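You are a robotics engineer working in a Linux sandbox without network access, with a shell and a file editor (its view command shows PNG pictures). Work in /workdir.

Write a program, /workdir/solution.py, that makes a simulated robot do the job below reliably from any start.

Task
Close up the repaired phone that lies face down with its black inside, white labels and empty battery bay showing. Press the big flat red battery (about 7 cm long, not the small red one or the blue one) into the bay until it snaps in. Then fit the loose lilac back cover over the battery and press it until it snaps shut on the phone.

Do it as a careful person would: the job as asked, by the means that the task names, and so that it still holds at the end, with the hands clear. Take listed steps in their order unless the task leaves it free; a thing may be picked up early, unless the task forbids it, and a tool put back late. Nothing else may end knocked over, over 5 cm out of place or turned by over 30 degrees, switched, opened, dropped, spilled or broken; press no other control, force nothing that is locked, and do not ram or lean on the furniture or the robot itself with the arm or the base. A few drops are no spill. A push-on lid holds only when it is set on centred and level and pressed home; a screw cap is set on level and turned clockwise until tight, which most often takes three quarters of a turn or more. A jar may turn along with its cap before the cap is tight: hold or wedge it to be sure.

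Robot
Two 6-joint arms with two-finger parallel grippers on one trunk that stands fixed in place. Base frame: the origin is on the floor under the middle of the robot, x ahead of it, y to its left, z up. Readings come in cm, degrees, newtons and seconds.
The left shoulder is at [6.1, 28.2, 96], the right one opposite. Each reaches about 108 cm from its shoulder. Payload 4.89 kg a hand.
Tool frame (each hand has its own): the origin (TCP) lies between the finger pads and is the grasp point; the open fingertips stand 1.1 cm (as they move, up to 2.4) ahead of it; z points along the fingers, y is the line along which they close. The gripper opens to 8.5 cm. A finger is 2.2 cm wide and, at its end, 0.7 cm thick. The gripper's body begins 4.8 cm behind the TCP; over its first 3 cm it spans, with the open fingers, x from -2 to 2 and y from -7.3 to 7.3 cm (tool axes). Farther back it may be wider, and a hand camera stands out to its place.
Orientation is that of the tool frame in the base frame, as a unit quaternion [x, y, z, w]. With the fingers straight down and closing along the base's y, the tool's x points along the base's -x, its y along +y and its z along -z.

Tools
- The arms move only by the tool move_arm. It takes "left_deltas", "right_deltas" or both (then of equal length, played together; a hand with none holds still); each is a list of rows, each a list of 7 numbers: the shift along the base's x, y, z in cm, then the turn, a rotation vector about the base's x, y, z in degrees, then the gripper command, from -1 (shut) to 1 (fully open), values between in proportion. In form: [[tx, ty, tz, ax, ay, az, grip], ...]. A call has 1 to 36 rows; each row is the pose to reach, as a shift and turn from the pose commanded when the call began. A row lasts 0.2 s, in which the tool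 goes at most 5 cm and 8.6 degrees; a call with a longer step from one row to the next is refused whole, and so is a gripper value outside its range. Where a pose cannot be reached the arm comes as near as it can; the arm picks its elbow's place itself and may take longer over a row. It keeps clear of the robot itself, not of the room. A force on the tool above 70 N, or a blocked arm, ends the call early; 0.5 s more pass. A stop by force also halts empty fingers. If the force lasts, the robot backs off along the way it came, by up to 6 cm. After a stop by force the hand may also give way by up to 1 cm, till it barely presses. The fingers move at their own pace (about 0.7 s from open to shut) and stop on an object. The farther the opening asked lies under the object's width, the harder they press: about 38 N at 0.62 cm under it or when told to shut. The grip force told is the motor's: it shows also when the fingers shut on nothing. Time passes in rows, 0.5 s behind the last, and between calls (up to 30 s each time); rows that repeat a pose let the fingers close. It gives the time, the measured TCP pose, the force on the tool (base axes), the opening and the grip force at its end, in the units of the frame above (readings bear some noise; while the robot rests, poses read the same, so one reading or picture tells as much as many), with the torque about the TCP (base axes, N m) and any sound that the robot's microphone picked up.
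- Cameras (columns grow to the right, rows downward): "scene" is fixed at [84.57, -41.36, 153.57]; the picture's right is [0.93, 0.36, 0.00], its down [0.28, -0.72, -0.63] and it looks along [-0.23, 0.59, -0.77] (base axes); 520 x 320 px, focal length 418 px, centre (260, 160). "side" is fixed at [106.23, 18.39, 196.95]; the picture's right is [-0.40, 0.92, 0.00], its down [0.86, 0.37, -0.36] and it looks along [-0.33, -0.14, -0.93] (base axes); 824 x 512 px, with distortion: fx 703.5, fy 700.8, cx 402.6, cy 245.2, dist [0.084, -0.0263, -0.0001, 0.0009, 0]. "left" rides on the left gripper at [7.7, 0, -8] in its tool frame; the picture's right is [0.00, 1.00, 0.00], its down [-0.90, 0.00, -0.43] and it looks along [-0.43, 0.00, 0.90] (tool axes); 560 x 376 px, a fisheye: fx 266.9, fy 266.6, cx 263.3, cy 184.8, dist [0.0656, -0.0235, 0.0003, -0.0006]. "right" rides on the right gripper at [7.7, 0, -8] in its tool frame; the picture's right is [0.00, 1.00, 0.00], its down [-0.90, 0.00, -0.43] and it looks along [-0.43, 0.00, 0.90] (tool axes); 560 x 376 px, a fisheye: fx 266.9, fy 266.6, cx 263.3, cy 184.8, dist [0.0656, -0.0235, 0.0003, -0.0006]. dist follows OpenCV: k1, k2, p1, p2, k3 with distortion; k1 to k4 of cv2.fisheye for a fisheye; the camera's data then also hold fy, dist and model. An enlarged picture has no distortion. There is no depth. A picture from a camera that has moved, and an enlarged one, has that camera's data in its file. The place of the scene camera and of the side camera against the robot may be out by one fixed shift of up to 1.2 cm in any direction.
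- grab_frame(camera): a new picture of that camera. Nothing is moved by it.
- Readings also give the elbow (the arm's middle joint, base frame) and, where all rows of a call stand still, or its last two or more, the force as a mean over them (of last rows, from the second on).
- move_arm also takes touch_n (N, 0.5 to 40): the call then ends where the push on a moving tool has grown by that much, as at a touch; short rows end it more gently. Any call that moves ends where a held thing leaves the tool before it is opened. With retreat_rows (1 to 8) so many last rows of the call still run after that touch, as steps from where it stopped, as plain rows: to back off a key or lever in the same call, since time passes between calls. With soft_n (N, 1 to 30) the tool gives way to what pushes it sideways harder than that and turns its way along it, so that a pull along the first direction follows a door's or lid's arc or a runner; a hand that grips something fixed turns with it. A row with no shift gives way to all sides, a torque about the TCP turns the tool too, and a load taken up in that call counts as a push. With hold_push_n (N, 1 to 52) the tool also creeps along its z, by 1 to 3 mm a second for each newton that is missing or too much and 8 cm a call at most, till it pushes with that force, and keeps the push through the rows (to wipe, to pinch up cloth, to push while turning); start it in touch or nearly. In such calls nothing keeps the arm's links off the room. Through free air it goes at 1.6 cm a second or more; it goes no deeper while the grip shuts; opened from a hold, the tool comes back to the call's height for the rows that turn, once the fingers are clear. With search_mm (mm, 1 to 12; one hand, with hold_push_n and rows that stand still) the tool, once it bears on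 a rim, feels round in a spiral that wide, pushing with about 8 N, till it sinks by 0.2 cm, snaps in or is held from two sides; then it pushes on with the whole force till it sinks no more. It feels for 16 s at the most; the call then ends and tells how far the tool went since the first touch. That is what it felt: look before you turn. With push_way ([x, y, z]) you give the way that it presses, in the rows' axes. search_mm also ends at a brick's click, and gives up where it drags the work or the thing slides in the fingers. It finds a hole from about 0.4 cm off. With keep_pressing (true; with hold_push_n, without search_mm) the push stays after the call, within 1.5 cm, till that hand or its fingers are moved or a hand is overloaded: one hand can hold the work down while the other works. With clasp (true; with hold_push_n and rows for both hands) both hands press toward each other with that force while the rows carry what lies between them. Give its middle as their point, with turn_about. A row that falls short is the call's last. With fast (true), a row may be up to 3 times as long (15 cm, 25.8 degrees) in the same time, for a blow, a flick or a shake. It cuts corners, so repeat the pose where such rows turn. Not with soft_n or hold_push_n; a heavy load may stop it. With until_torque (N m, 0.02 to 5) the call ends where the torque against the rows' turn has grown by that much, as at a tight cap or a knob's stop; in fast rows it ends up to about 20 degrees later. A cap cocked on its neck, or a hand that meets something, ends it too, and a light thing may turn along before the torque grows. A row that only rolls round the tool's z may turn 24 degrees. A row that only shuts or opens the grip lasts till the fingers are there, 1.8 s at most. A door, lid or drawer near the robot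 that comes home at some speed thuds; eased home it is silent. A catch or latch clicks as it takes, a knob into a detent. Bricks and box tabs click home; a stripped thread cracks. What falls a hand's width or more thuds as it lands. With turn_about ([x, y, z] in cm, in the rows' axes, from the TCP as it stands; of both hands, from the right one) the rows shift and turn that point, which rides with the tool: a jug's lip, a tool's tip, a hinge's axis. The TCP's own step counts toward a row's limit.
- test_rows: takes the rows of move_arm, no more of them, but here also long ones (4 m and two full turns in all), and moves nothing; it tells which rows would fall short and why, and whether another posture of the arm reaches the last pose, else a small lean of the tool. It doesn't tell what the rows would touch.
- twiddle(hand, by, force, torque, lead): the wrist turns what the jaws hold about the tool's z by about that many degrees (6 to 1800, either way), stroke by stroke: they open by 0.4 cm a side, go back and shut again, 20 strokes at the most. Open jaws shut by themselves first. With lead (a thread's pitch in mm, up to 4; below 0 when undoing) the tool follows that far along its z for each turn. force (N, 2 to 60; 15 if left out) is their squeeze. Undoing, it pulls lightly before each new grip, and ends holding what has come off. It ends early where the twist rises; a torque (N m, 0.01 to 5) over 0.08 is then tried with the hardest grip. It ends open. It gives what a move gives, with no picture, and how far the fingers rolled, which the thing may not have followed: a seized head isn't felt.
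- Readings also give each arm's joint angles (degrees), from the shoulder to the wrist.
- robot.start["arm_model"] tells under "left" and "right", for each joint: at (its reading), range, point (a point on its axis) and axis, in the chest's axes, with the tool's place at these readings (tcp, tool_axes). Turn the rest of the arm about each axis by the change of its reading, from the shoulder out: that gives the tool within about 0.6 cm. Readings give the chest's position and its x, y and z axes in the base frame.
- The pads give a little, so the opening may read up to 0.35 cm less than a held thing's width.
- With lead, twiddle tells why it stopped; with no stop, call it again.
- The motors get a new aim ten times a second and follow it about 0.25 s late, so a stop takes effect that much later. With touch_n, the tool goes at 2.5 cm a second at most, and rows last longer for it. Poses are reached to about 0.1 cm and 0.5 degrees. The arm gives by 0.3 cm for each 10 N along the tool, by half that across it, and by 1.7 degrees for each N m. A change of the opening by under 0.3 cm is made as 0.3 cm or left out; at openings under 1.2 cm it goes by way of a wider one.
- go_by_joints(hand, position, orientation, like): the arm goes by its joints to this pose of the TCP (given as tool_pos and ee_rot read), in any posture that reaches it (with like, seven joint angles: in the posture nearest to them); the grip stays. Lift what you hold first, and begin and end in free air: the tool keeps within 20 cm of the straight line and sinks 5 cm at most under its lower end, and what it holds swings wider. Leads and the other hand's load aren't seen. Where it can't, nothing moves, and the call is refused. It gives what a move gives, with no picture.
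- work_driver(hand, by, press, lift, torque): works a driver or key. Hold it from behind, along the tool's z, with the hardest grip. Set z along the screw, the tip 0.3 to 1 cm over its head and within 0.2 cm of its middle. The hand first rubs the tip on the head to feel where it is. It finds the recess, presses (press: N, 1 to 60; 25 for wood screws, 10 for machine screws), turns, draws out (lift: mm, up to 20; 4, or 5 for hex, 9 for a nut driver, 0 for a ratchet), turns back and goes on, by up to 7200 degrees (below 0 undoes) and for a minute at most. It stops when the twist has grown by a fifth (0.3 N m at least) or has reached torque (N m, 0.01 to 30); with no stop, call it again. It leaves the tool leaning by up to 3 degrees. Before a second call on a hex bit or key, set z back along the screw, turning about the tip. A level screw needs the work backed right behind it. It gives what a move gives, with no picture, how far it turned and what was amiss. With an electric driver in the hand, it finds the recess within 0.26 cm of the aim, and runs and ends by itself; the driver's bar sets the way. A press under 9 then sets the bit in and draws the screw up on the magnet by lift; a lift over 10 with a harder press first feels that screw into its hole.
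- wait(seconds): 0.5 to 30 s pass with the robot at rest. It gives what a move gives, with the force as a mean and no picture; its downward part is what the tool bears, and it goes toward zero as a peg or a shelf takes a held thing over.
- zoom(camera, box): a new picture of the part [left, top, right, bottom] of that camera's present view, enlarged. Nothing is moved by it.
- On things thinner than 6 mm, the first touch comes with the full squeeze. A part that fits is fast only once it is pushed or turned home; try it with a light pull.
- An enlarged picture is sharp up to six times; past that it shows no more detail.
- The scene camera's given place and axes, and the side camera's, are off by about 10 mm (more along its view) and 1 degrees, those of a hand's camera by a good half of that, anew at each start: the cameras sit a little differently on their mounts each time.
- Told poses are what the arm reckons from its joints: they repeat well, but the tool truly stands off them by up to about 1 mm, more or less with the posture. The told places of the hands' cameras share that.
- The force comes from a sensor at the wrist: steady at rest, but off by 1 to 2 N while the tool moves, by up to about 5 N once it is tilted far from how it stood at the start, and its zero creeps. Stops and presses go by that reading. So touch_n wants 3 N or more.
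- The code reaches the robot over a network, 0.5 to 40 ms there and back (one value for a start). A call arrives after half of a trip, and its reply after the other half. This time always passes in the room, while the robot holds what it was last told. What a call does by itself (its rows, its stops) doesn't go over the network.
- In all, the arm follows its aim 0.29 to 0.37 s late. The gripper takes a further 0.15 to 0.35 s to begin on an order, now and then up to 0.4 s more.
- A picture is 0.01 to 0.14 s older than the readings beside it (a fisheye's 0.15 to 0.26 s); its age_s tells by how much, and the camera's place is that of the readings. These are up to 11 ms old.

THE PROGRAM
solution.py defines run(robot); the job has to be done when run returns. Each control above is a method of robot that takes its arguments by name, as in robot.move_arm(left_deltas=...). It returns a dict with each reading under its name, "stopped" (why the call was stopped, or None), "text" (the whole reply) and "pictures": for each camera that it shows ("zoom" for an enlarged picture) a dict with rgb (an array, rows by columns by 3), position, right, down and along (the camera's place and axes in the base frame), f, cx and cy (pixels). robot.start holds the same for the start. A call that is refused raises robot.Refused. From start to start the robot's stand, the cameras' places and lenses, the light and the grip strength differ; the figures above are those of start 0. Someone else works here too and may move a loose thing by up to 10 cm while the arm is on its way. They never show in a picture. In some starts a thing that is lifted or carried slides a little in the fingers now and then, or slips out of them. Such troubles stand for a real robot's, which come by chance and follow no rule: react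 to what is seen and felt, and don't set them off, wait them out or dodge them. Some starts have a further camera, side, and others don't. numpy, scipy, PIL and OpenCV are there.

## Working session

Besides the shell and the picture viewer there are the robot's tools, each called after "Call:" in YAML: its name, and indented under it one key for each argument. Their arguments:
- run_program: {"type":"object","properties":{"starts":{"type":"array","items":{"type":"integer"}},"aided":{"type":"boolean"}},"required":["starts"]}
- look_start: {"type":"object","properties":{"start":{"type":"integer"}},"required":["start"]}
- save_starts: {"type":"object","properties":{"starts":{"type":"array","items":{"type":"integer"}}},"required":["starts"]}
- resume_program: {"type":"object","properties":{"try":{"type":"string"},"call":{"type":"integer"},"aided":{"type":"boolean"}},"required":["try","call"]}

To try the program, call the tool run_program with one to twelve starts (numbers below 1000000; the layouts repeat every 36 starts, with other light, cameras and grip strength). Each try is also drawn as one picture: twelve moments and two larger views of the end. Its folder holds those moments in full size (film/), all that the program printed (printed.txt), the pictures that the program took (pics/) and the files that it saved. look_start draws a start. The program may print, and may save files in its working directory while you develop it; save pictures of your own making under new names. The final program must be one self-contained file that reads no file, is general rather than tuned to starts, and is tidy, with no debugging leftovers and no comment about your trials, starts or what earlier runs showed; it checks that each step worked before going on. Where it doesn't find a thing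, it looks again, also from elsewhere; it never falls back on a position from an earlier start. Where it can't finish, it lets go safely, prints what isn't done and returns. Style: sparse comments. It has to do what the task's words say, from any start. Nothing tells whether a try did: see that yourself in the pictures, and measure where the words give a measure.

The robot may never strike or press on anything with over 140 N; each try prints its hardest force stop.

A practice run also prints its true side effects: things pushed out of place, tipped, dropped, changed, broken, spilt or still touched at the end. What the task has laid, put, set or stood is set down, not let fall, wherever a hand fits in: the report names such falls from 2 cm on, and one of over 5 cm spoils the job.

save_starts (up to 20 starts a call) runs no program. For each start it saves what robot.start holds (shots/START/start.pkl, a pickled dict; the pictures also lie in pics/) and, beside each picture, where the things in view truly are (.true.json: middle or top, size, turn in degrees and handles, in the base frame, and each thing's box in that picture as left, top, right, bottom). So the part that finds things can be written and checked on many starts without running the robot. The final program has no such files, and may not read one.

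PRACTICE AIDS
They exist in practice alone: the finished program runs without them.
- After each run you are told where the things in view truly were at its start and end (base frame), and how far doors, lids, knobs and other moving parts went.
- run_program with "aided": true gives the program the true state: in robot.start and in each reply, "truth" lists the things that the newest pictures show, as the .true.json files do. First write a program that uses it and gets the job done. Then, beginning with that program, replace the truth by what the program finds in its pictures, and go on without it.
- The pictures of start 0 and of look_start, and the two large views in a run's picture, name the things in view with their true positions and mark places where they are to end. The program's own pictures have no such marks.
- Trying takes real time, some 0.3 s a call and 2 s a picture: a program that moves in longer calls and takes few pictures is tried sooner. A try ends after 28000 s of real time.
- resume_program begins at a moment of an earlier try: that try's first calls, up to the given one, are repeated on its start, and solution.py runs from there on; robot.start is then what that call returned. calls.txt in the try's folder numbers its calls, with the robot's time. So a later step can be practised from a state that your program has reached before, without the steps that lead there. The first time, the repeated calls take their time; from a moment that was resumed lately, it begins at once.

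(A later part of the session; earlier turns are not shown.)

View /workdir/m1.png

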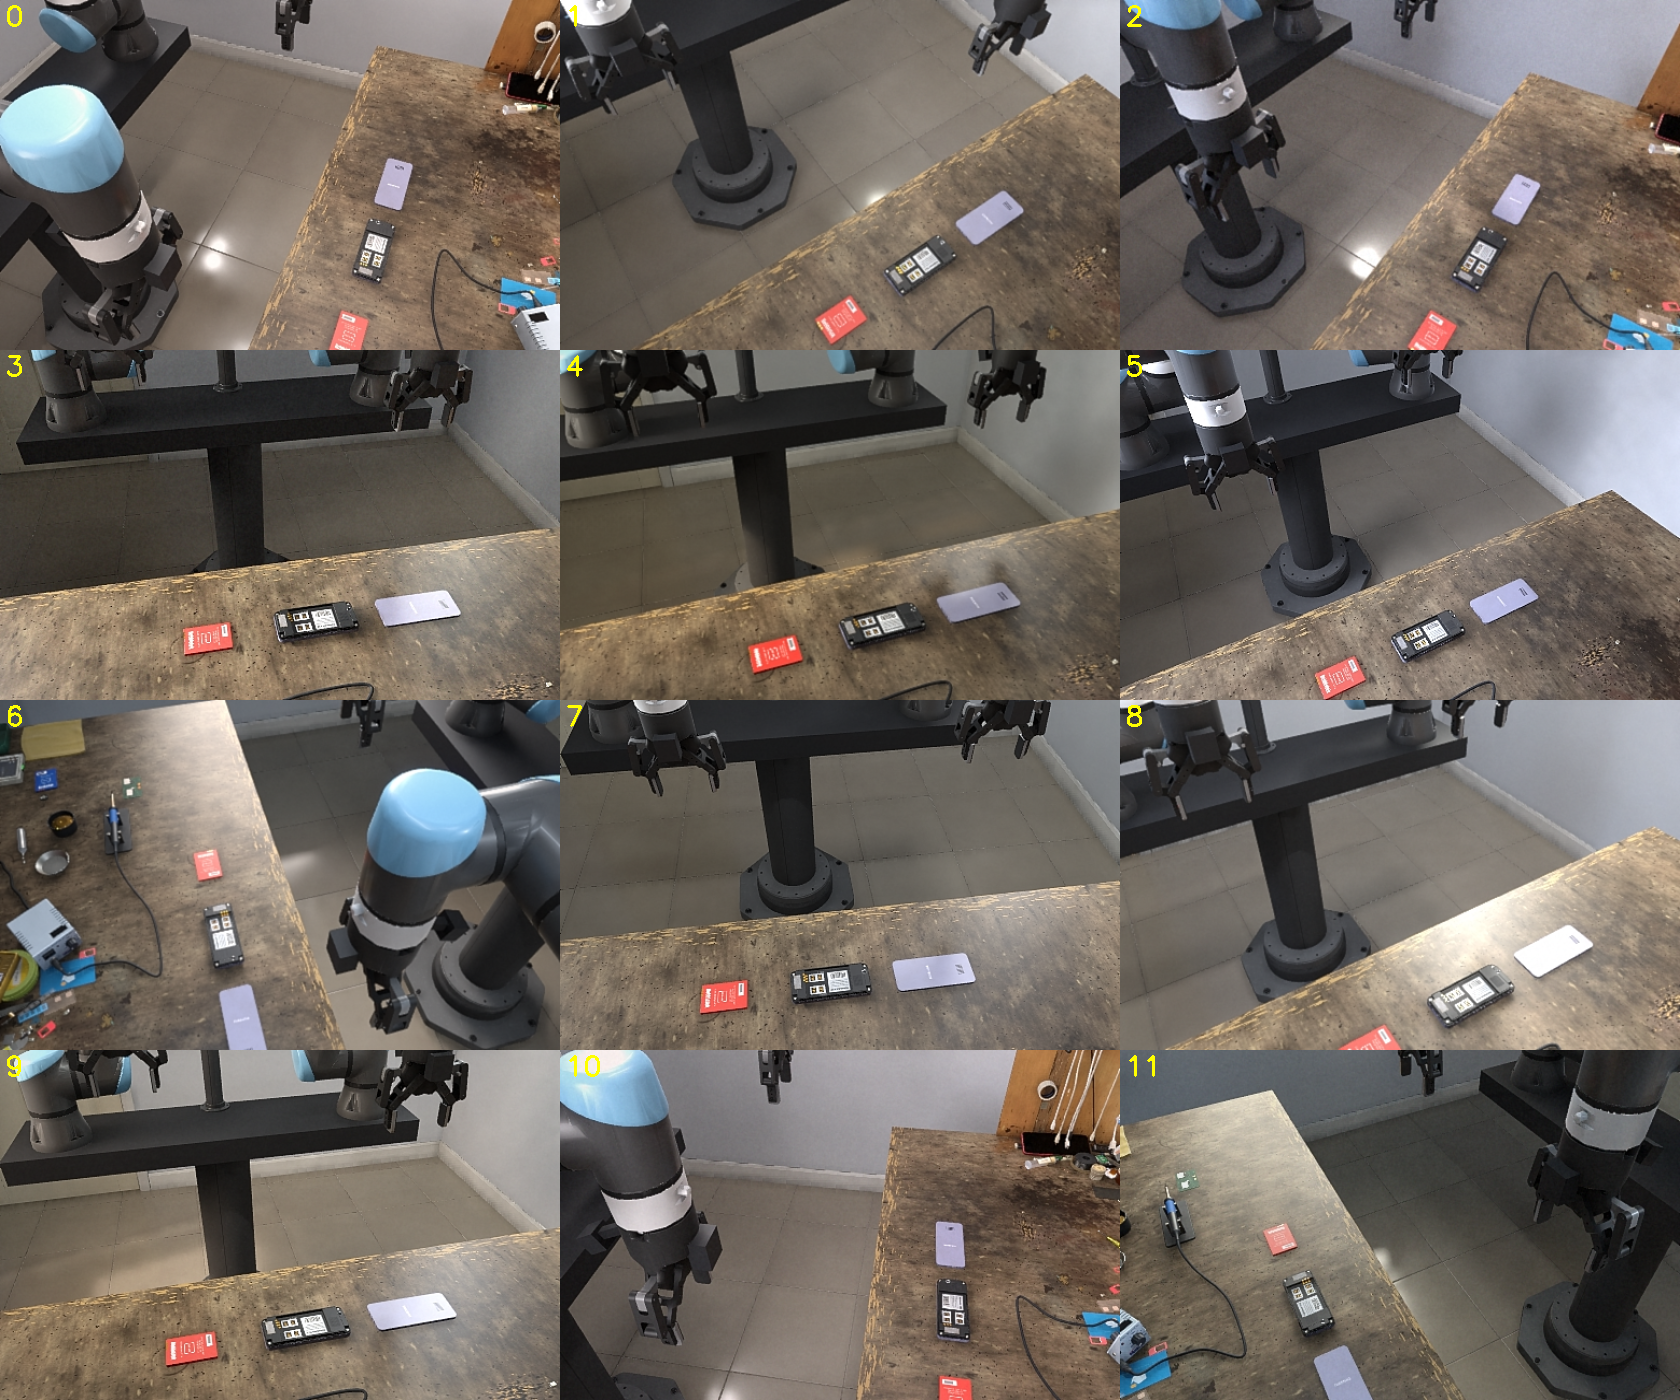

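View /workdir/m2.png

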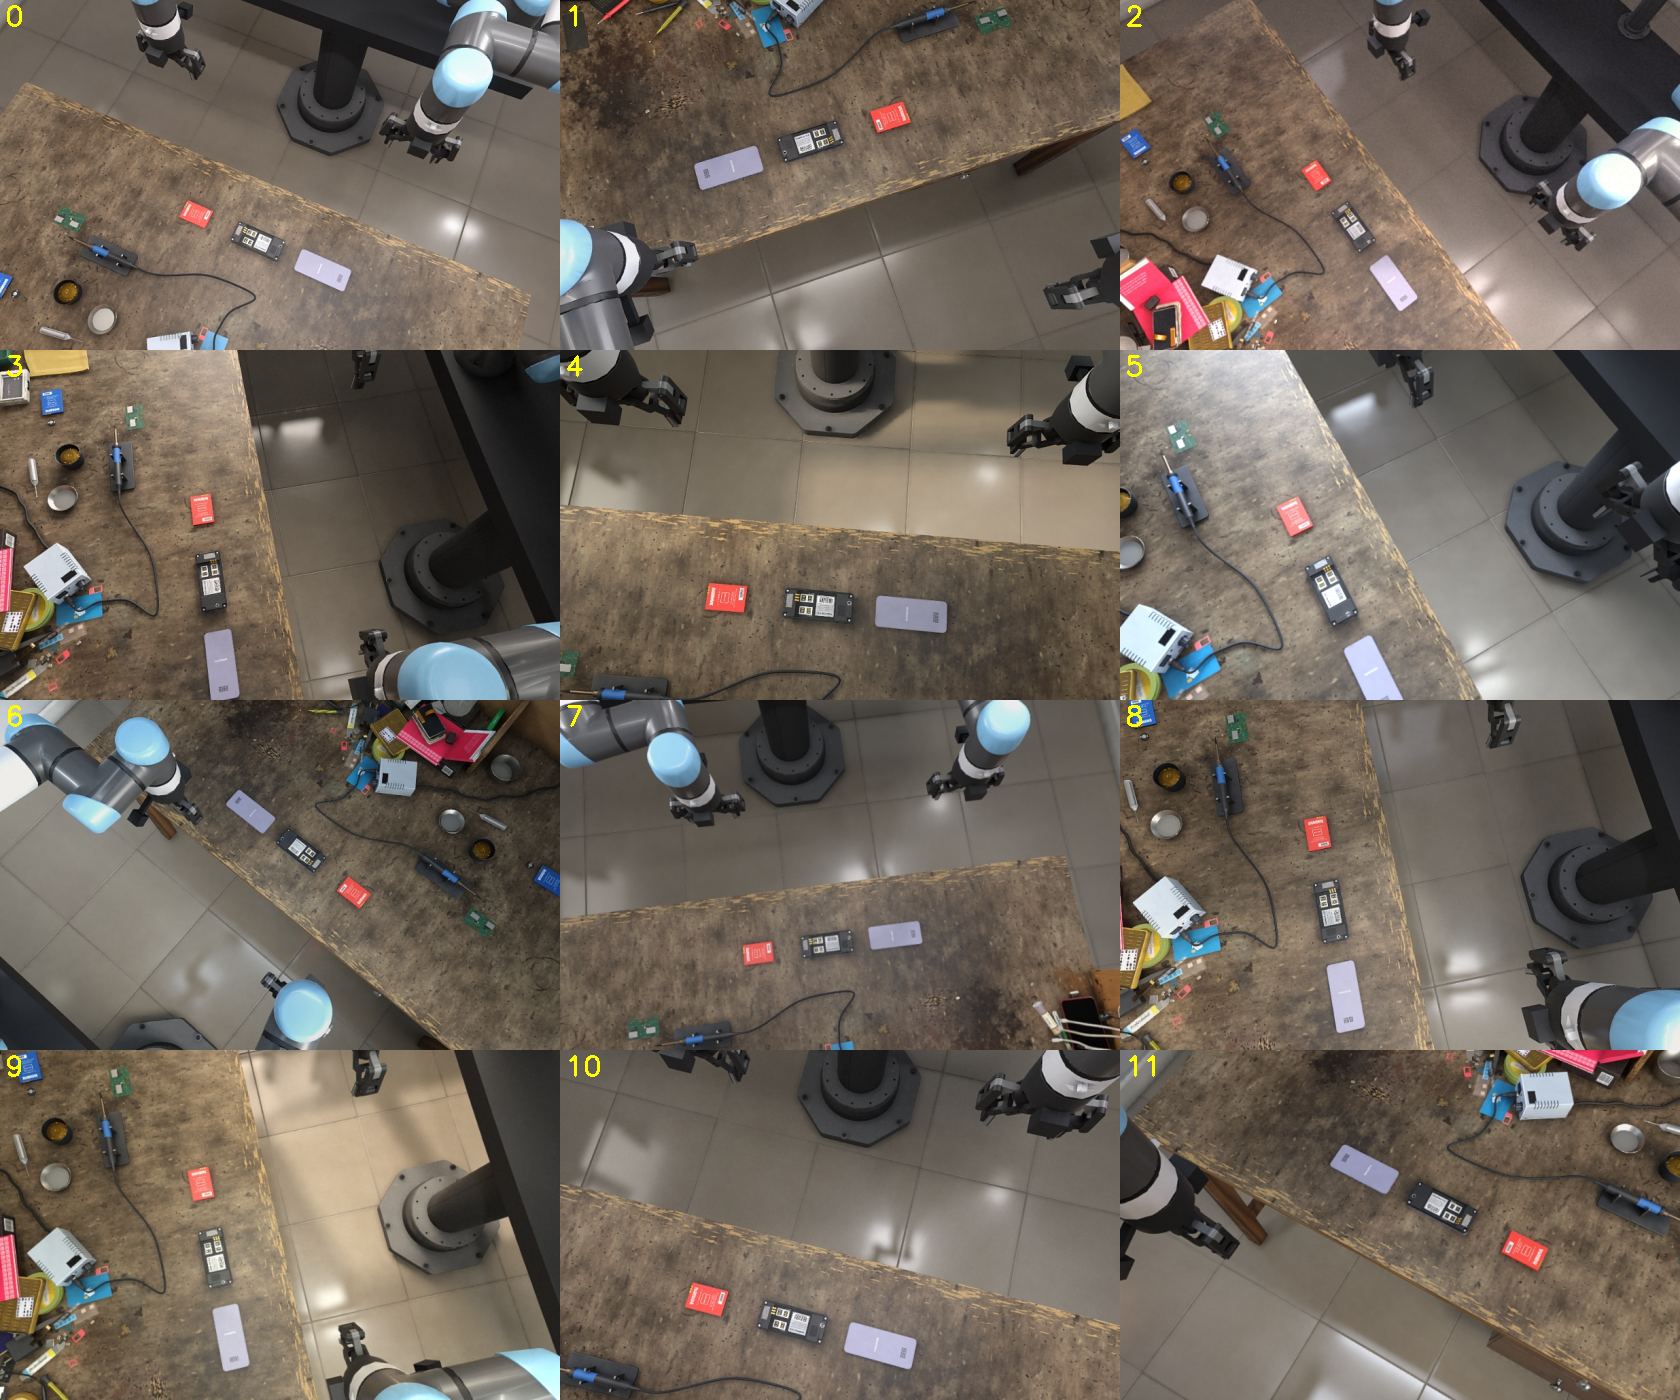

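```bash
cd /workdir; cat > solution.py <<'E'
import numpy as np, cv2, pickle
from scipy.spatial.transform import Rotation as Rot

DOWN = Rot.from_quat([0, 1, 0, 0])

def project(cam, P):
    d = np.atleast_2d(P) - cam["position"]
    x, y, z = d @ cam["right"], d @ cam["down"], d @ cam["along"]
    a, b = x / z, y / z
    k = cam.get("dist")
    if cam.get("model") == "fisheye":
        r = np.hypot(x, y) + 1e-12
        t = np.arctan2(r, z)
        td = t * (1 + k[0]*t**2 + k[1]*t**4 + k[2]*t**6 + k[3]*t**8)
        a, b = td * x / r, td * y / r
    elif k is not None:
        r2 = a*a + b*b
        g = 1 + k[0]*r2 + k[1]*r2**2 + k[4]*r2**3
        a, b = a*g + 2*k[2]*a*b + k[3]*(r2+2*a*a), b*g + k[2]*(r2+2*b*b) + 2*k[3]*a*b
    return np.c_[cam["cx"] + cam["f"]*a, cam["cy"] + cam.get("fy", cam["f"])*b]

class Arm:
    def __init__(s, robot, name):
        s.r, s.n = robot, name
        s.last = robot.start
        s.grip = 1
    @property
    def pos(s): return np.array(s.last[s.n + "_tool_pos"], float)
    @property
    def rot(s): return Rot.from_quat(s.last[s.n + "_ee_rot"])
    def go(s, p, R=None, grip=None, step=4.0, hold=1, **kw):
        if grip is not None: s.grip = grip
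        d = np.array(p) - s.pos
        w = np.zeros(3) if R is None else (R * s.rot.inv()).as_rotvec(degrees=True)
        n = int(max(1, np.ceil(np.linalg.norm(d)/step), np.ceil(np.linalg.norm(w)/8)))
        rows = [[*(d*k/n), *(w*k/n), s.grip] for k in list(range(1, n+1)) + [n]*hold]
        s.last = s.r.move_arm(**{s.n + "_deltas": [[float(v) for v in r] for r in rows]}, **kw)
        print(s.n, "->", np.round(p, 2), "at", s.pos, s.last["stopped"], list(s.last["pictures"]))
        return s.last

def zoom_on(robot, name, c, half):
    cam = robot.grab_frame(camera=name)["pictures"][name]
    P = np.array([[c[0]+a*half[0], c[1]+b*half[1], c[2]] for a in (-1, 1) for b in (-1, 1)])
    uv = project(cam, P)
    box = [int(v) for v in (*uv.min(0), *uv.max(0))]
    z = robot.zoom(camera=name, box=box)
    print(box, z["text"], {k: (v if k != "rgb" else v.shape) for k, v in z["pictures"]["zoom"].items()})

def run(robot):
    T = {t["name"]: t for t in robot.start["truth"]} if isinstance(robot.start["truth"], list) else robot.start["truth"]
    print(robot.start["truth"])
    L, R = Arm(robot, "left"), Arm(robot, "right")
    r = R.go([84, -12, 86], DOWN)
    print(r["text"])
    print(r["truth"])
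    zoom_on(robot, "right", [84, -12, 78.5], [3.5, 4.5])
    R.go([75, -25, 95], DOWN)
    L.go([84, 22, 86], DOWN)
    zoom_on(robot, "left", [84, 22, 78.5], [4, 7.5])
    L.go([84, 5, 86], DOWN)
    zoom_on(robot, "left", [84, 5, 79.4], [4, 7.5])
    zoom_on(robot, "left", [84, 1.5, 79.4], [3.5, 3.5])
    zoom_on(robot, "left", [84, 8.5, 79.4], [3.5, 3.5])
    L.go([84, 5, 84], Rot.from_euler("z", -90, degrees=True) * DOWN)
    zoom_on(robot, "left", [84, 5, 79.4], [4, 7.5])
    L.go([76, 5, 81], Rot.from_euler("y", -30, degrees=True) * DOWN)
    zoom_on(robot, "left", [84, 5, 79.4], [4, 7.5])
E
```

```text
(no output)
```

Call:
run_program:
  starts: [0]
  aided: true

```text
start 0: the program ran to its end; ended at 17 s after 20 calls; force stops 0; side effects: none; picture: runs/003_start0/film.png
truly, at the start (base frame, cm): rear housing middle [84.0, 5.0, 79.1], turned -90.0 degrees; phone battery middle [84.0, -12.0, 78.2], turned -90.0 degrees; back cover middle [84.0, 22.0, 78.2], turned -90.0 degrees; keypad phone middle [84.0, 5.0, 78.4], turned -90.0 degrees
truly, at the end (base frame, cm): rear housing middle [84.0, 5.0, 79.1], turned -90.0 degrees; keypad phone middle [84.0, 5.0, 78.4], turned -90.0 degrees; phone battery middle [84.0, -12.0, 78.2], turned -90.0 degrees; back cover middle [84.0, 22.0, 78.2], turned -90.0 degrees; iron cord middle [100.2, -0.2, 78.6]; soldering iron middle [101.5, -27.4, 81.1], turned 0.0 degrees; iron rest middle [101.5, -26.5, 80.0], turned -90.0 degrees; speaker board middle [97.5, -40.0, 78.1], turned -90.0 degrees; SIM adapter middle [108.2, 2.3, 78.1], turned 4.0 degrees; station heat knob middle [109.9, 1.4, 80.7], turned to -120.0 degrees (shut -120.0, open 120.0); plastic card middle [111.6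, 5.6, 78.0], turned -178.0 degrees; charging socket middle [111.6, 12.5, 78.1], turned -150.0 degrees; sticker film middle [112.8, 10.3, 78.1], turned -166.0 degrees; station power switch middle [113.5, 3.0, 81.3], turned to -10.0 degrees (shut -10.0, open 10.0); soldering station middle [113.8, -0.7, 80.5], turned -148.0 degrees; SIM adapter middle [114.6, 14.6, 78.0], turned -147.0 degrees
truly, parts that move: station heat knob turns from -120 (shut) to 120 (open) degrees: -120 at the start, -120 to -120 on the way, -120 at the end; station power switch turns from -10 (shut) to 10 (open) degrees: -10 at the start, -10 to -10 on the way, -10 at the end
]
[187, 139, 335, 234] 3.67 times; it has an f, cx and cy of its own {'position': array([ 76.18, -11.91,  93.98]), 'right': array([0.0015, 1.    , 0.0024]), 'down': array([ 0.9025, -0.0024,  0.4306]), 'along': array([ 0.4306,  0.0015, -0.9025]), 'f': 979.8, 'cx': 288.9, 'cy': 273.2, 'age_s': 0.211, 'rgb': (560, 560, 3)}
right -> [ 75 -25  95] at [ 75.   -25.05  95.06] None []
left -> [84 22 86] at [83.95 21.99 85.94] None []
[141, 132, 381, 237] 2.18 times; it has an f, cx and cy of its own {'position': array([76.22, 22.07, 94.  ]), 'right': array([0.0012, 1.    , 0.0031]), 'down': array([ 0.9021, -0.0024,  0.4316]), 'along': array([ 0.4316,  0.0023, -0.9021]), 'f': 581.4, 'cx': 285.8, 'cy': 280.5, 'age_s': 0.193, 'rgb': (560, 560, 3)}
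left -> [84  5 86] at [84.06  5.13 86.12] None []
[135, 133, 384, 242] 2.08 times; it has an f, cx and cy of its own {'position': array([76.3 ,  5.19, 94.14]), 'right': array([0.0011, 1.    , 0.0022]), 'down': array([ 0.9016, -0.0019,  0.4325]), 'along': array([ 0.4325,  0.0015, -0.9016]), 'f': 556.3, 'cx': 289.5, 'cy': 273.6, 'age_s': 0.194, 'rgb': (560, 560, 3)}
[143, 139, 260, 238] 4.46 times; it has an f, cx and cy of its own {'position': array([76.3 ,  5.19, 94.14]), 'right': array([0.001 , 1.    , 0.0022]), 'down': array([ 0.9016, -0.0018,  0.4325]), 'along': array([ 0.4325,  0.0015, -0.9016]), 'f': 1190.5, 'cx': 574.8, 'cy': 261.8, 'age_s': 0.187, 'rgb': (560, 560, 3)}
[259, 139, 376, 238] 4.51 times; it has an f, cx and cy of its own {'position': array([76.3 ,  5.19, 94.13]), 'right': array([9.0e-04, 1.0e+00, 2.2e-03]), 'down': array([ 0.9016, -0.0018,  0.4325]), 'along': array([ 0.4325,  0.0015, -0.9016]), 'f': 1203.6, 'cx': 19.5, 'cy': 261.8, 'age_s': 0.194, 'rgb': (560, 560, 3)}
left -> [84  5 84] at [84.01  4.98 83.98] None []
[178, 72, 349, 301] 2.25 times; it has an f, cx and cy of its own {'position': array([83.97, 12.7 , 92.  ]), 'right': array([1.e+00, 4.e-04, 1.e-04]), 'down': array([ 3.000e-04, -9.037e-01,  4.281e-01]), 'along': array([ 3.000e-04, -4.281e-01, -9.037e-01]), 'f': 600.0, 'cx': 279.3, 'cy': 275.1, 'age_s': 0.213, 'rgb': (560, 560, 3)}
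left -> [76  5 81] at [76.    4.91 80.96] None []
[139, 258, 388, 290] 2.01 times; it has an f, cx and cy of its own {'position': array([65.29,  5.  , 84.11]), 'right': array([0.0052, 1.    , 0.0037]), 'down': array([ 0.5686, -0.0059,  0.8226]), 'along': array([ 0.8226, -0.0022, -0.5687]), 'f': 537.7, 'cx': 279.3, 'cy': 86.1, 'age_s': 0.21, 'rgb': (560, 560, 3)}
```

```bash
cd /workdir; ls runs/003_start0 runs/003_start0/*/; cat runs/003_start0/printed.txt | cut -c1-1500; cat runs/003_start0/calls.txt | cut -c1-200
```

```text
runs/003_start0:
calls.txt
film
film.png
pics
printed.txt
solution.py

runs/003_start0/film/:
00_0s.png
01_0s.png
02_7s.png
03_7s.png
04_7s.png
05_7s.png
06_14s.png
07_14s.png
08_14s.png
09_14s.png
10_17s.png
11_17s.png

runs/003_start0/pics/:
000_left.json
000_left.png
000_right.json
000_right.png
000_scene.json
000_scene.png
000_side.json
000_side.png
002_right.json
002_right.png
003_zoom.json
003_zoom.png
007_left.json
007_left.png
008_zoom.json
008_zoom.png
010_left.json
010_left.png
011_zoom.json
011_zoom.png
012_left.json
012_left.png
013_zoom.json
013_zoom.png
014_left.json
014_left.png
015_zoom.json
015_zoom.png
018_left.json
018_left.png
019_zoom.json
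019_zoom.png
021_left.json
021_left.png
022_zoom.json
022_zoom.png
[{'name': 'rear housing', 'centre': [84.0, 5.0, 79.1], 'size': [12.6, 5.3, 0.7], 'yaw': -90.0, 'tilt': 0, 'foot_top_z': [78.8, 79.4]}, {'name': 'phone battery', 'centre': [84.0, -12.0, 78.2], 'size': [7.1, 4.8, 0.5], 'yaw': -90.0, 'tilt': 0, 'foot_top_z': [78.0, 78.5]}, {'name': 'back cover', 'centre': [84.0, 22.0, 78.2], 'size': [12.9, 5.6, 0.5], 'yaw': -90.0, 'tilt': 0, 'foot_top_z': [78.0, 78.5]}, {'name': 'keypad phone', 'centre': [84.0, 5.0, 78.4], 'size': [12.6, 5.5, 0.8], 'yaw': -90.0, 'tilt': 0, 'foot_top_z': [78.0, 78.8]}]
right -> [ 84 -12  86] at [ 83.99 -11.95  85.98] None []
t: 2.5
left_tool_pos: [59.16, 28.83, 104.78]
left_ee_rot: [0.0, 1.0, 0.0, 0.001]
left_contact_force: [-0.3, 0.1, -0.3]
left_moment: [-0.01, -0.04, 0.0]
left_width: 8.51
left_gripper_force: 0.0
left_joint angles: [-0.2, 6.7, 0.0, 96.9, 103.8, 90.0, -0.2]
left_elbow: [11.01, 41.31, 138.2]
right_tool_pos: [83.99, -11.95, 85.98]
right_ee_rot: [0.0, 1.0, 0.0, 0.0]
right_contact_force: [-0.1, -0.2, 0.5]
right_moment: [0.02, 0.0, -0.02]
right_width: 8.51
right_gripper_force: 0.0
right_joint angles: [11.9, 54.7, 0.0, 50.6, 105.3, 90.0, 11.9]
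right_elbow: [39.78, -34.19, 120.49]
right joints allow a turn about the tool's z of: [160.0, -180.0]
chest position: [0.01, 0.01, 95.99]
chest axes: [[1.0, 0.0001, 0.0], [-0.0001, 1.0, 0.0], [0.0, 0.0, 1.0]]
[{'name': 'rear housing', 'centre': [84.0, 5.0, 79.1], 'size': [12.6, 5.3, 0.7], 'yaw': -90.0, 'tilt': 0, 'foot_top_z': [78.8, 79.4]}, {'name': 'phone battery', 'centre': [84.0, -12.0, 78.2], 'size': [7.1, 4.8, 0.5], 'yaw': -90.0, 'tilt': 0, 'foot_top_z': [78.0, 78.5]}, {'name': 'keypad phone', 'centre': [84.0, 5.0, 78.4], 'size': [12.6, 5.5, 0.8], 'yaw': -90.0, 'tilt': 0, 'foot_top_z': [78.0, 78.8]}, {'name': 'iron cord', 'centre': [100.2, -0.2, 78.6], 'corners': [[112.0, 5.5, 79.3], [96.5, 10.0, 78.2], [101.5, -17.7, 81.1], [101.5, -17.7, 81.1]], 'top_z': 81.1}, {'name': 'soldering iron', 'centre': [101.5, -27.4, 81.1], 'size': [1.8, 1.8, 19.0], 'yaw': 0.0, 'tilt': 90, 'foot_top_z': [79.9, 82.3]}, {'name': 'iron rest', 'centre': [101.5, -26.5, 80.0], 'size': [12.8, 5.4, 4.0], 'yaw': -90.0, 'tilt': 0, 'foot_top_z': [78.0, 82.0]}, {'name': 'SIM adapter', 'centre': [108.2, 2.3, 78.1], 'size': [2.7, 1.4, 0.1], 'yaw': 4.0, 'tilt': 3, 'foot_top_z': [78.0, 78.2]}, {'name': 'station heat knob', 'centre': [109.9, 1.4, 80.7], 'handles': [[109.9, 1.5, 80.7]], 'moves': 'turns', 'axis': [0.53, -0.85, 0.0], 'pivot': [110.3, 0.8, 80.7], 'now': -120.0, 'shut_open': [-120.0, 120.0]}, {'name': 'speaker board', 'centre': [97.5, -40.0, 78.1], 'size': [7.0, 4.4, 0.2], 'yaw': -90.0, 'tilt': 0, 'foot_top_z': [78.0, 78.2]}, {'name': 'screw dish', 'centre': [114.5, -20.0, 78.7], 'size': [6.4, 6.1, 1.4], 'yaw': -90.0, 'tilt': 0, 'foot_top_z': [78.0, 79.4]}, {'name': 'soldering station', 'centre': [1
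[187, 139, 335, 234] 3.67 times; it has an f, cx and cy of its own {'position': array([ 76.18, -11.91,  93.98]), 'right': array([0.0015, 1.    , 0.0024]), 'down': array([ 0.9025, -0.0024,  0.4306]), 'along': array([ 0.4306,  0.0015, -0.9025]), 'f': 979.8, 'cx': 288.9, 'cy': 273.2, 'age_s': 0.211, 'rgb': (560, 560, 3)}
right -> [ 75 -25  95] at [ 75.   -25.05  95.06] None []
left -> [84 22 86] at [83.95 21.99 85.94] None []
[141, 132, 381, 237] 2.18 times; it has an f, cx and cy of its own {'position': array([76.22, 22.07, 94.  ]), 'right': array([0.0012, 1.    , 0.0031]), 'down': array([ 0.9021, -0.0024,  0.4316]), 'along': array([ 0.4316,  0.0023, -0.9021]), 'f': 581.4, 'cx': 285.8, 'cy': 280.5, 'age_s': 0.193, 'rgb': (560, 560, 3)}
left -> [84  5 86] at [84.06  5.13 86.12] None []
[135, 133, 384, 242] 2.08 times; it has an f, cx and cy of its own {'position': array([76.3 ,  5.19, 94.14]), 'right': array([0.0011, 1.    , 0.0022]), 'down': array([ 0.9016, -0.0019,  0.4325]), 'along': array([ 0.4325,  0.0015, -0.9016]), 'f': 556.3, 'cx': 289.5, 'cy': 273.6, 'age_s': 0.194, 'rgb': (560, 560, 3)}
[143, 139, 260, 238] 4.46 times; it has an f, cx and cy of its own {'position': array([76.3 ,  5.19, 94.14]), 'right': array([0.001 , 1.    , 0.0022]), 'down': array([ 0.9016, -0.0018,  0.4325]), 'along': array([ 0.4325,  0.0015, -0.9016]), 'f': 1190.5, 'cx': 574.8, 'cy': 261.8, 'age_s': 0.187, 'rgb': (560, 560, 3)}
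[259, 139, 376, 238] 4.51 times; it has an f, cx and cy of its own {'position': array([76.3 ,  5.19, 94.13]), 'right': array([9.0e-04, 1.0e+00, 2.2e-03]), 'down': array([ 0.9016, -0.0018,  0.4325]), 'along': array([ 0.4325,  0.0015, -0.9016]), 'f': 1203.6, 'cx': 19.5, 'cy': 261.8, 'age_s': 0.194, 'rgb': (560, 560, 3)}
left -> [84  5 84] at [84.01  4.98 83.98] None []
[178, 72, 349, 301] 2.25 times; it has an f, cx and cy of its own {'position': array([83.97, 12.7 , 92.  ]), 'right': array([1.e+00, 4.e-04, 1.e-04]), 'down': array([ 3.000e-04, -9.037e-01,  4.281e-01]), 'along': array([ 3.000e-04, -4.281e-01, -9.037e-01]), 'f': 600.0, 'cx': 279.3, 'cy': 275.1, 'age_s': 0.213, 'rgb': (560, 560, 3)}
left -> [76  5 81] at [76.    4.91 80.96] None []
[139, 258, 388, 290] 2.01 times; it has an f, cx and cy of its own {'position': array([65.29,  5.  , 84.11]), 'right': array([0.0052, 1.    , 0.0037]), 'down': array([ 0.5686, -0.0059,  0.8226]), 'along': array([ 0.8226, -0.0022, -0.5687]), 'f': 537.7, 'cx': 279.3, 'cy': 86.1, 'age_s': 0.21, 'rgb': (560, 560, 3)}
1 2.5 s move_arm
2 2.5 s grab_frame
3 2.6 s zoom
4 4.5 s move_arm
5 6.9 s move_arm
6 6.9 s grab_frame
7 6.9 s zoom
8 9.7 s move_arm
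9 9.7 s grab_frame
10 9.7 s zoom
11 9.7 s grab_frame
12 9.8 s zoom
13 9.8 s grab_frame
14 9.8 s zoom
15 14.0 s move_arm
16 14.0 s grab_frame
17 14.0 s zoom
18 17.2 s move_arm
19 17.2 s grab_frame
20 17.3 s zoom
```

View /workdir/runs/003_start0/film.png

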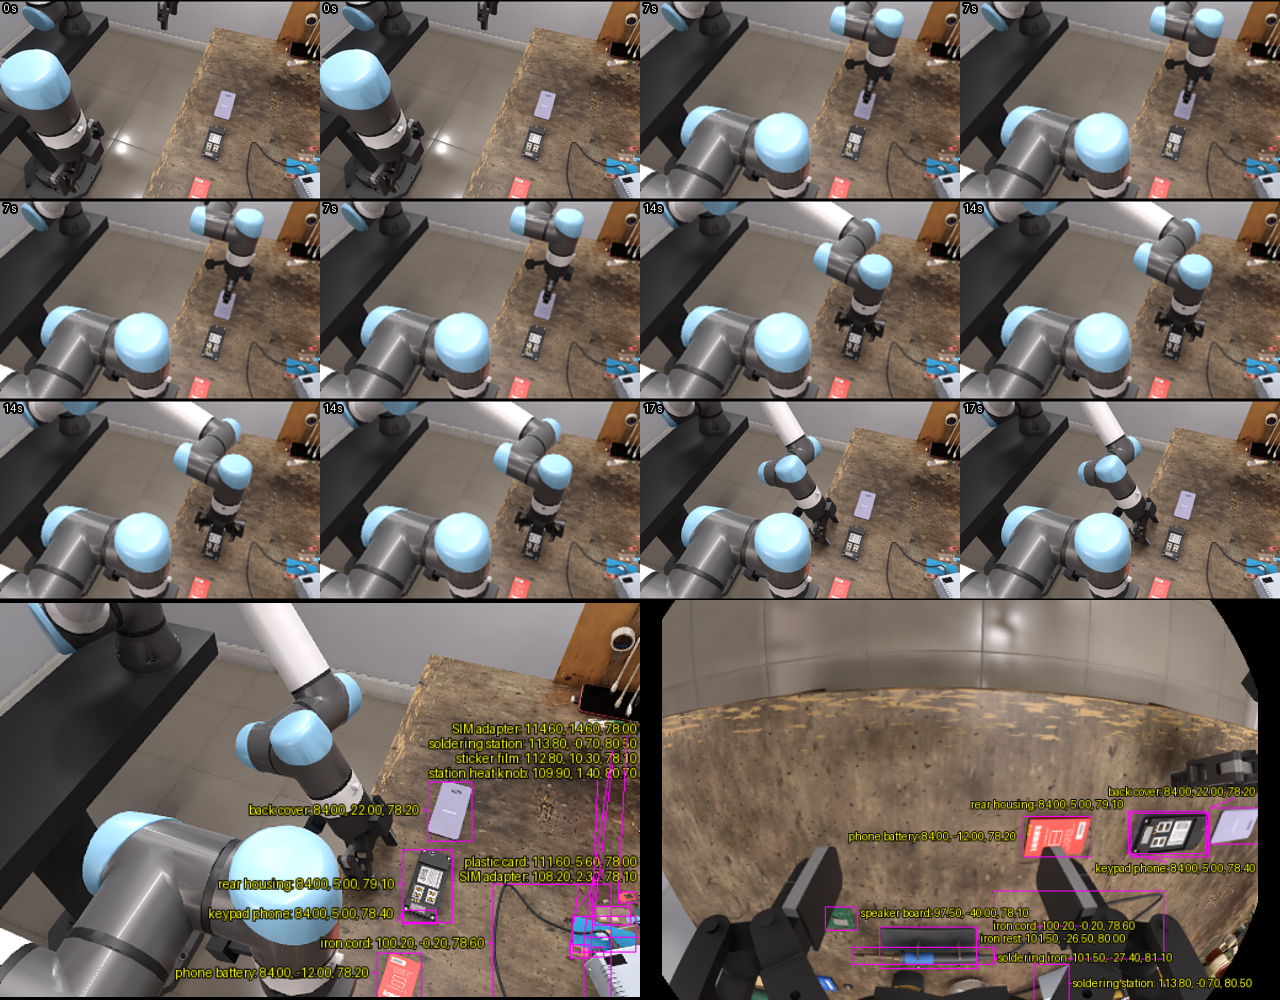

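```bash
cd /workdir; cat > tile.py <<'E'
import sys,cv2,numpy as np
out=sys.argv[1]; cols=int(sys.argv[2]); fs=sys.argv[3:]
ims=[cv2.imread(f) for f in fs]
H=max(i.shape[0] for i in ims); W=max(i.shape[1] for i in ims)
o=[]
for f,i in zip(fs,ims):
    c=np.zeros((H,W,3),np.uint8); c[:i.shape[0],:i.shape[1]]=i
    cv2.putText(c,'/'.join(f.split('/')[-3:]).replace('pics/','').replace('runs/','')[:-4],(5,16),0,0.5,(0,255,255),1); o.append(c)
while len(o)%cols: o.append(o[0]*0)
cv2.imwrite(out,np.vstack([np.hstack(o[k:k+cols]) for k in range(0,len(o),cols)]))
E
P=runs/003_start0/pics; python3 tile.py m1.png 3 $P/003_zoom.png $P/008_zoom.png $P/011_zoom.png $P/013_zoom.png $P/015_zoom.png $P/019_zoom.png $P/022_zoom.png $P/018_left.png $P/010_left.png
```

```text
(no output)
```

View /workdir/m1.png

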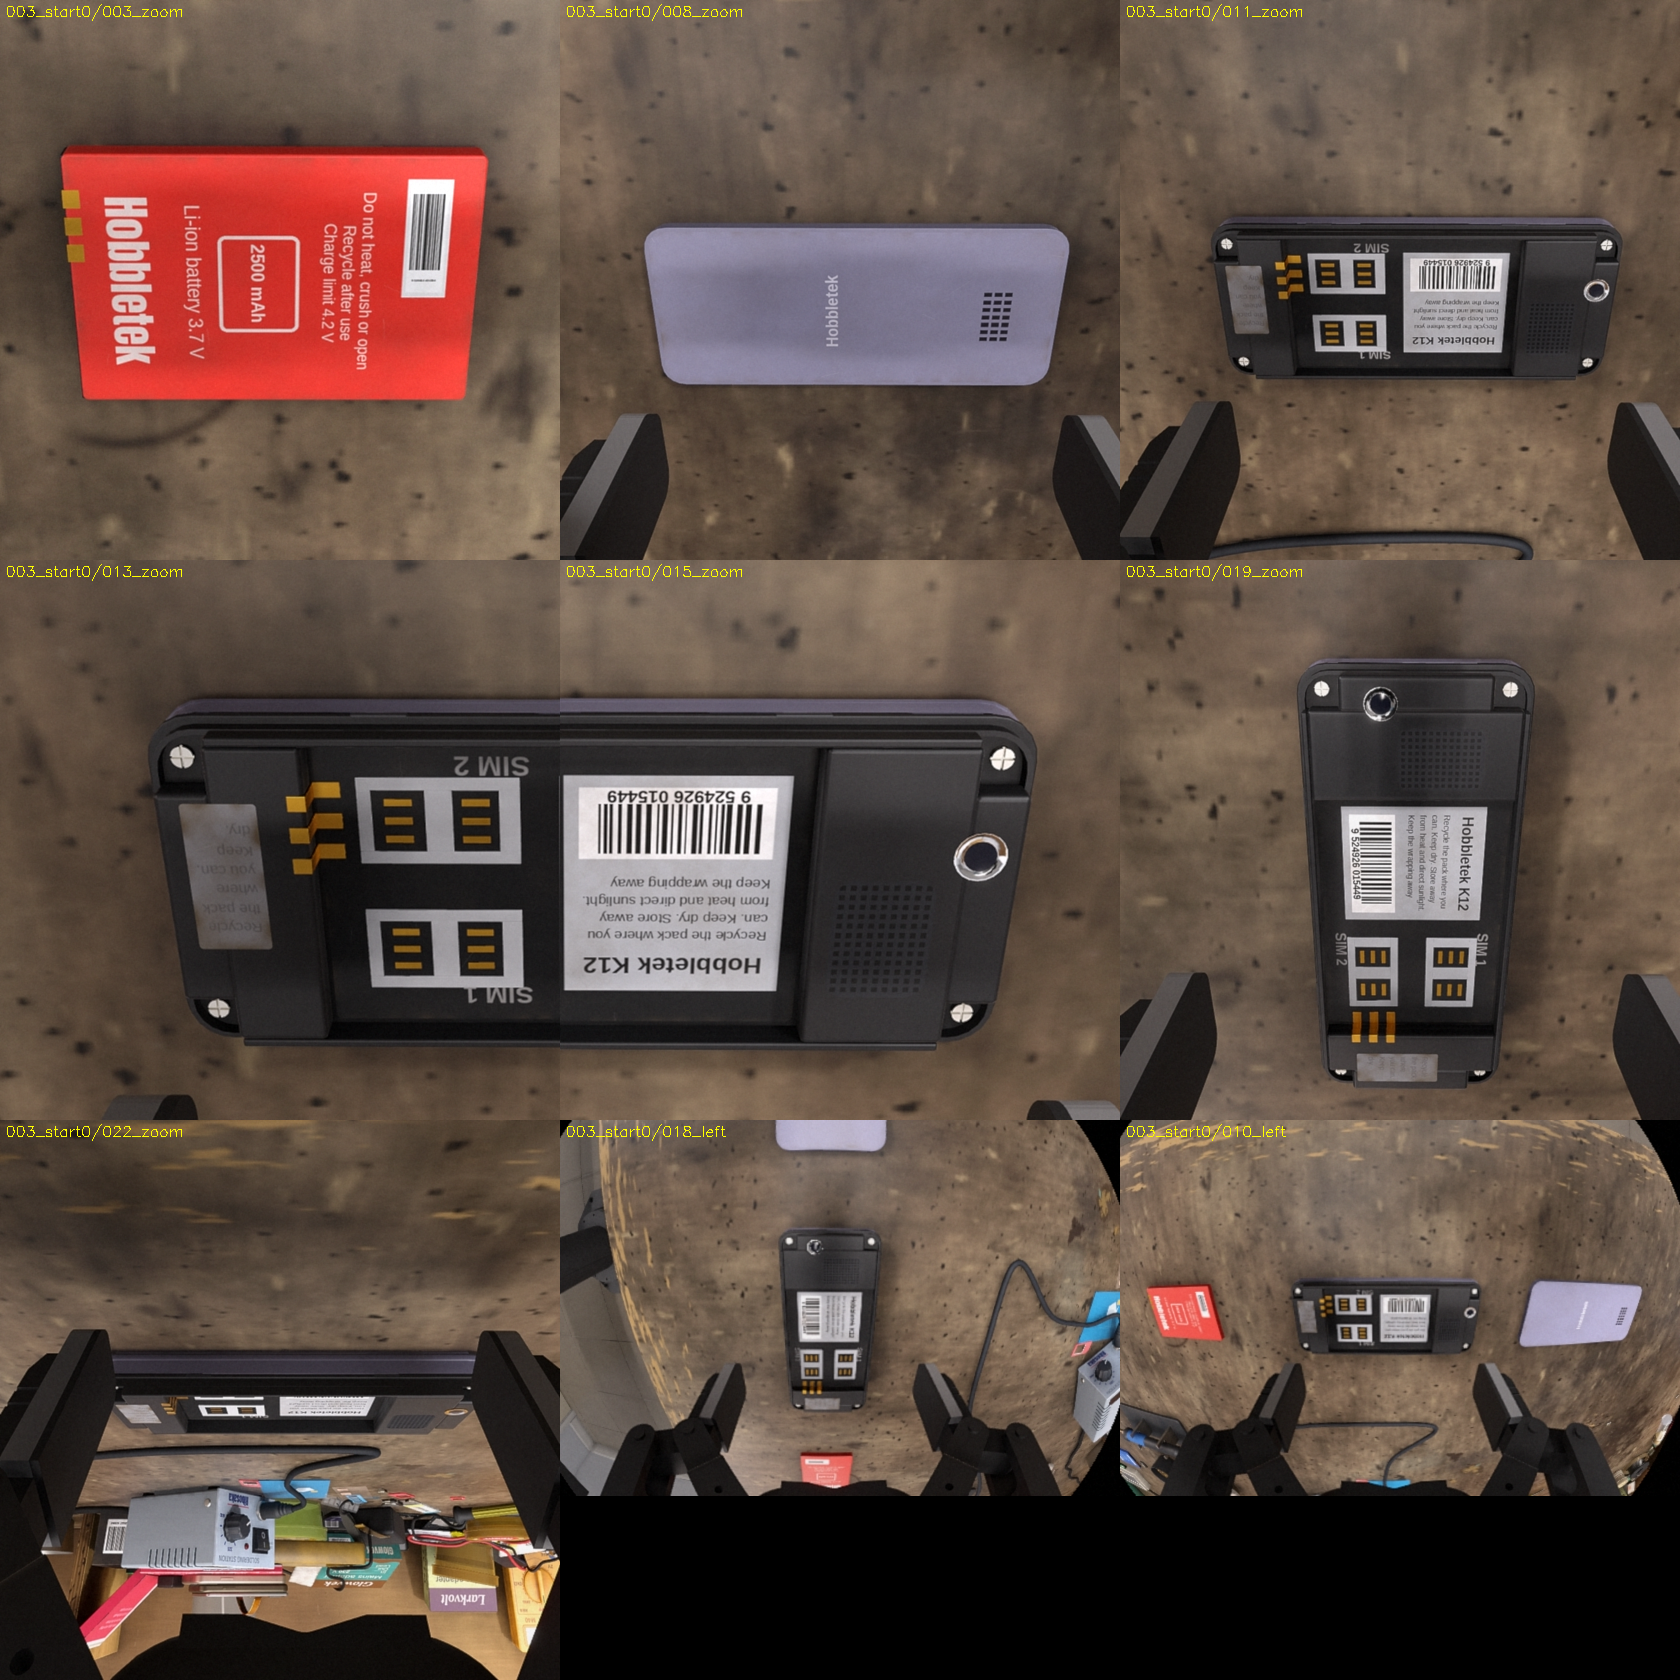

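```bash
cd /workdir; python3 - <<'E'
s=open('solution.py').read()
s=s[:s.index('def run(robot)')].replace('''        print(s.n, "->", np.round(p, 2), "at", s.pos, s.last["stopped"], list(s.last["pictures"]))\n''','')
open('base0.py','w').write(s)
open('solution.py','w').write(s+'''
def run(robot):
    R = Arm(robot, "right")
    r = R.go([84, -24, 82], DOWN)
    t = robot.test_rows(right_deltas=[[5,29,0,0,0,0,1],[0,0,0,0,0,0,1]])
    print({k:v for k,v in t.items() if k not in ("truth","pictures")})
    for d in ([.03,0,0],[.03,0,0],[-.03,0,0],[-.03,0,0],[0,.02,0],[0,.02,0],[0,-.05,0],[0,0,.05],[0,0,-.05],[.2,.2,0],[-.2,-.2,0],[0,0,0]):
        p=R.pos
        R.last=robot.move_arm(right_deltas=[[*d,0,0,0,1]])
        print(d, np.round(R.pos-p,3), R.last["right_ee_rot"])
    for w in (8.5,7.5,7.0,6.2,5.5,4.7,3,0):
        R.go([84,-24,81.5],DOWN,grip=w/4.25-1,hold=4)
        r=R.go([84,-24,78.5],DOWN,touch_n=3,step=0.1,hold=0)
        r2=robot.wait(seconds=0.5)
        print(w, r["right_width"], r["right_tool_pos"], r["right_contact_force"], r["stopped"], r2["right_tool_pos"], r2["right_contact_force"], r["t"])
        R.last=r2
    print(r["text"]); print([k for k in r])
    for k in range(5):
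        R.last=r=robot.move_arm(right_deltas=[[0,0,-.1,0,0,0,-1]]*3)
        print(r["right_tool_pos"], r["right_contact_force"], r["right_ee_rot"])
    R.go([84,-24,84])
''')
E
```

```text
(no output)
```

Call:
run_program:
  starts: [0]
  aided: true

```text
start 0: the program ran to its end; ended at 76 s after 44 calls; force stops 0; side effects: none; picture: runs/004_start0/film.png
truly, at the start (base frame, cm): rear housing middle [84.0, 5.0, 79.1], turned -90.0 degrees; phone battery middle [84.0, -12.0, 78.2], turned -90.0 degrees; back cover middle [84.0, 22.0, 78.2], turned -90.0 degrees; keypad phone middle [84.0, 5.0, 78.4], turned -90.0 degrees
truly, at the end (base frame, cm): rear housing middle [84.0, 5.0, 79.1], turned -90.0 degrees; phone battery middle [84.0, -12.0, 78.2], turned -90.0 degrees; soldering iron middle [101.5, -27.4, 81.1], turned 0.0 degrees; iron rest middle [101.5, -26.5, 80.0], turned -90.0 degrees; speaker board middle [97.5, -40.0, 78.1], turned -90.0 degrees; keypad phone middle [84.0, 5.0, 78.4], turned -90.0 degrees; iron cord middle [100.2, -0.2, 78.6]; brass wool middle [112.5, -30.0, 79.4]; brass wool pot middle [112.5, -30.0, 79.5], turned -90.0 degrees; screw dish middle [114.5, -20.0, 78.7], turned -90.0 degrees; SIM adapter middle [108.2, 2.3, 78.1], turned 4.0 degrees; station heat knob middle [109.9, 1.4, 80.7], turned to -120.0 degrees (shut -120.0, open 120.0); back cover middle [84.0, 22.0, 78.2], turned -90.0 degrees; solder dispenser middle [121.0, -26.5, 78.6], turned -82.0 degrees; soldering station middle [113.8, -0.7, 80.5], turned -148.0 degrees; new speaker middle [117.5, -41.5, 78.2], turned -90.0 degrees
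truly, parts that move: station heat knob turns from -120 (shut) to 120 (open) degrees: -120 at the start, -120 to -120 on the way, -120 at the end
ow's line, as far along as the tool got [84.02, -23.94, 80.01] [-0.4, -0.3, 0.6] 49.4
4.7 4.71 [83.95, -24.04, 80.15] [-0.1, 0.3, 0.7] stopped in row 16 (right hand): the force on the tool changed by as much as was asked; the commanded pose now lies on the row's line, as far along as the tool got [83.95, -24.06, 80.15] [0.1, 0.1, 0.4] 55.7
3 3.04 [84.0, -23.94, 80.36] [0.3, -0.2, 0.9] stopped in row 15 (right hand): the force on the tool changed by as much as was asked; the commanded pose now lies on the row's line, as far along as the tool got [84.01, -23.94, 80.36] [0.2, 0.0, 0.7] 61.8
0 0.0 [83.95, -24.01, 80.41] [-1.0, -0.5, 0.7] stopped in row 14 (right hand): the force on the tool changed by as much as was asked; the commanded pose now lies on the row's line, as far along as the tool got [83.95, -24.0, 80.41] [-0.9, -0.5, 0.5] 67.7
t: 67.7
left_tool_pos: [59.17, 28.8, 104.76]
left_ee_rot: [0.0, 1.0, 0.0, 0.001]
left_contact_force: [0.1, 0.0, 0.4]
left_moment: [0.0, 0.02, 0.01]
left_width: 8.51
left_gripper_force: 0.0
left_joint angles: [-0.2, 6.8, 0.0, 96.9, 103.8, 90.0, -0.2]
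left_elbow: [11.01, 41.31, 138.2]
right_tool_pos: [83.95, -24.01, 80.41]
right_ee_rot: [0.0, 1.0, 0.0, 0.0]
right_contact_force: [-1.0, -0.5, 0.7]
right_moment: [0.06, -0.17, 0.0]
right_width: 0.0
right_gripper_force: 27.6
right_joint angles: [3.4, 52.4, 0.0, 63.7, 116.2, 90.0, 3.4]
right_elbow: [39.61, -39.3, 121.9]
right joints allow a turn about the tool's z of: [170.0, -170.0]
chest position: [0.01, 0.01, 95.99]
chest axes: [[1.0, 0.0, 0.0], [0.0, 1.0, 0.0], [0.0, 0.0, 1.0]]
stopped in row 14 (right hand): the force on the tool changed by as much as was asked; the commanded pose now lies on the row's line, as far along as the tool got
['stopped', 'text', 't', 'left_tool_pos', 'left_ee_rot', 'left_contact_force', 'left_moment', 'left_width', 'left_gripper_force', 'left_joint angles', 'left_elbow', 'right_tool_pos', 'right_ee_rot', 'right_contact_force', 'right_moment', 'right_width', 'right_gripper_force', 'right_joint angles', 'right_elbow', "right joints allow a turn about the tool's z of", 'chest position', 'chest axes', 'stopped in row 14 (right hand)', 'truth', 'pictures']
[83.95, -24.0, 80.41] [-1.0, -0.6, 3.1] [0.0, 1.0, 0.0, 0.0]
[83.95, -24.0, 80.4] [-1.8, -0.8, 4.9] [0.0, 1.0, 0.0, 0.0]
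[83.95, -24.0, 80.4] [-2.3, -0.8, 6.8] [0.0, 1.0, 0.0, 0.0]
[83.95, -24.0, 80.4] [-3.0, -1.0, 8.7] [0.0, 1.0, 0.0, 0.0]
[83.95, -24.0, 80.4] [-3.5, -1.0, 10.5] [0.0, 1.0, 0.0, 0.0]
```

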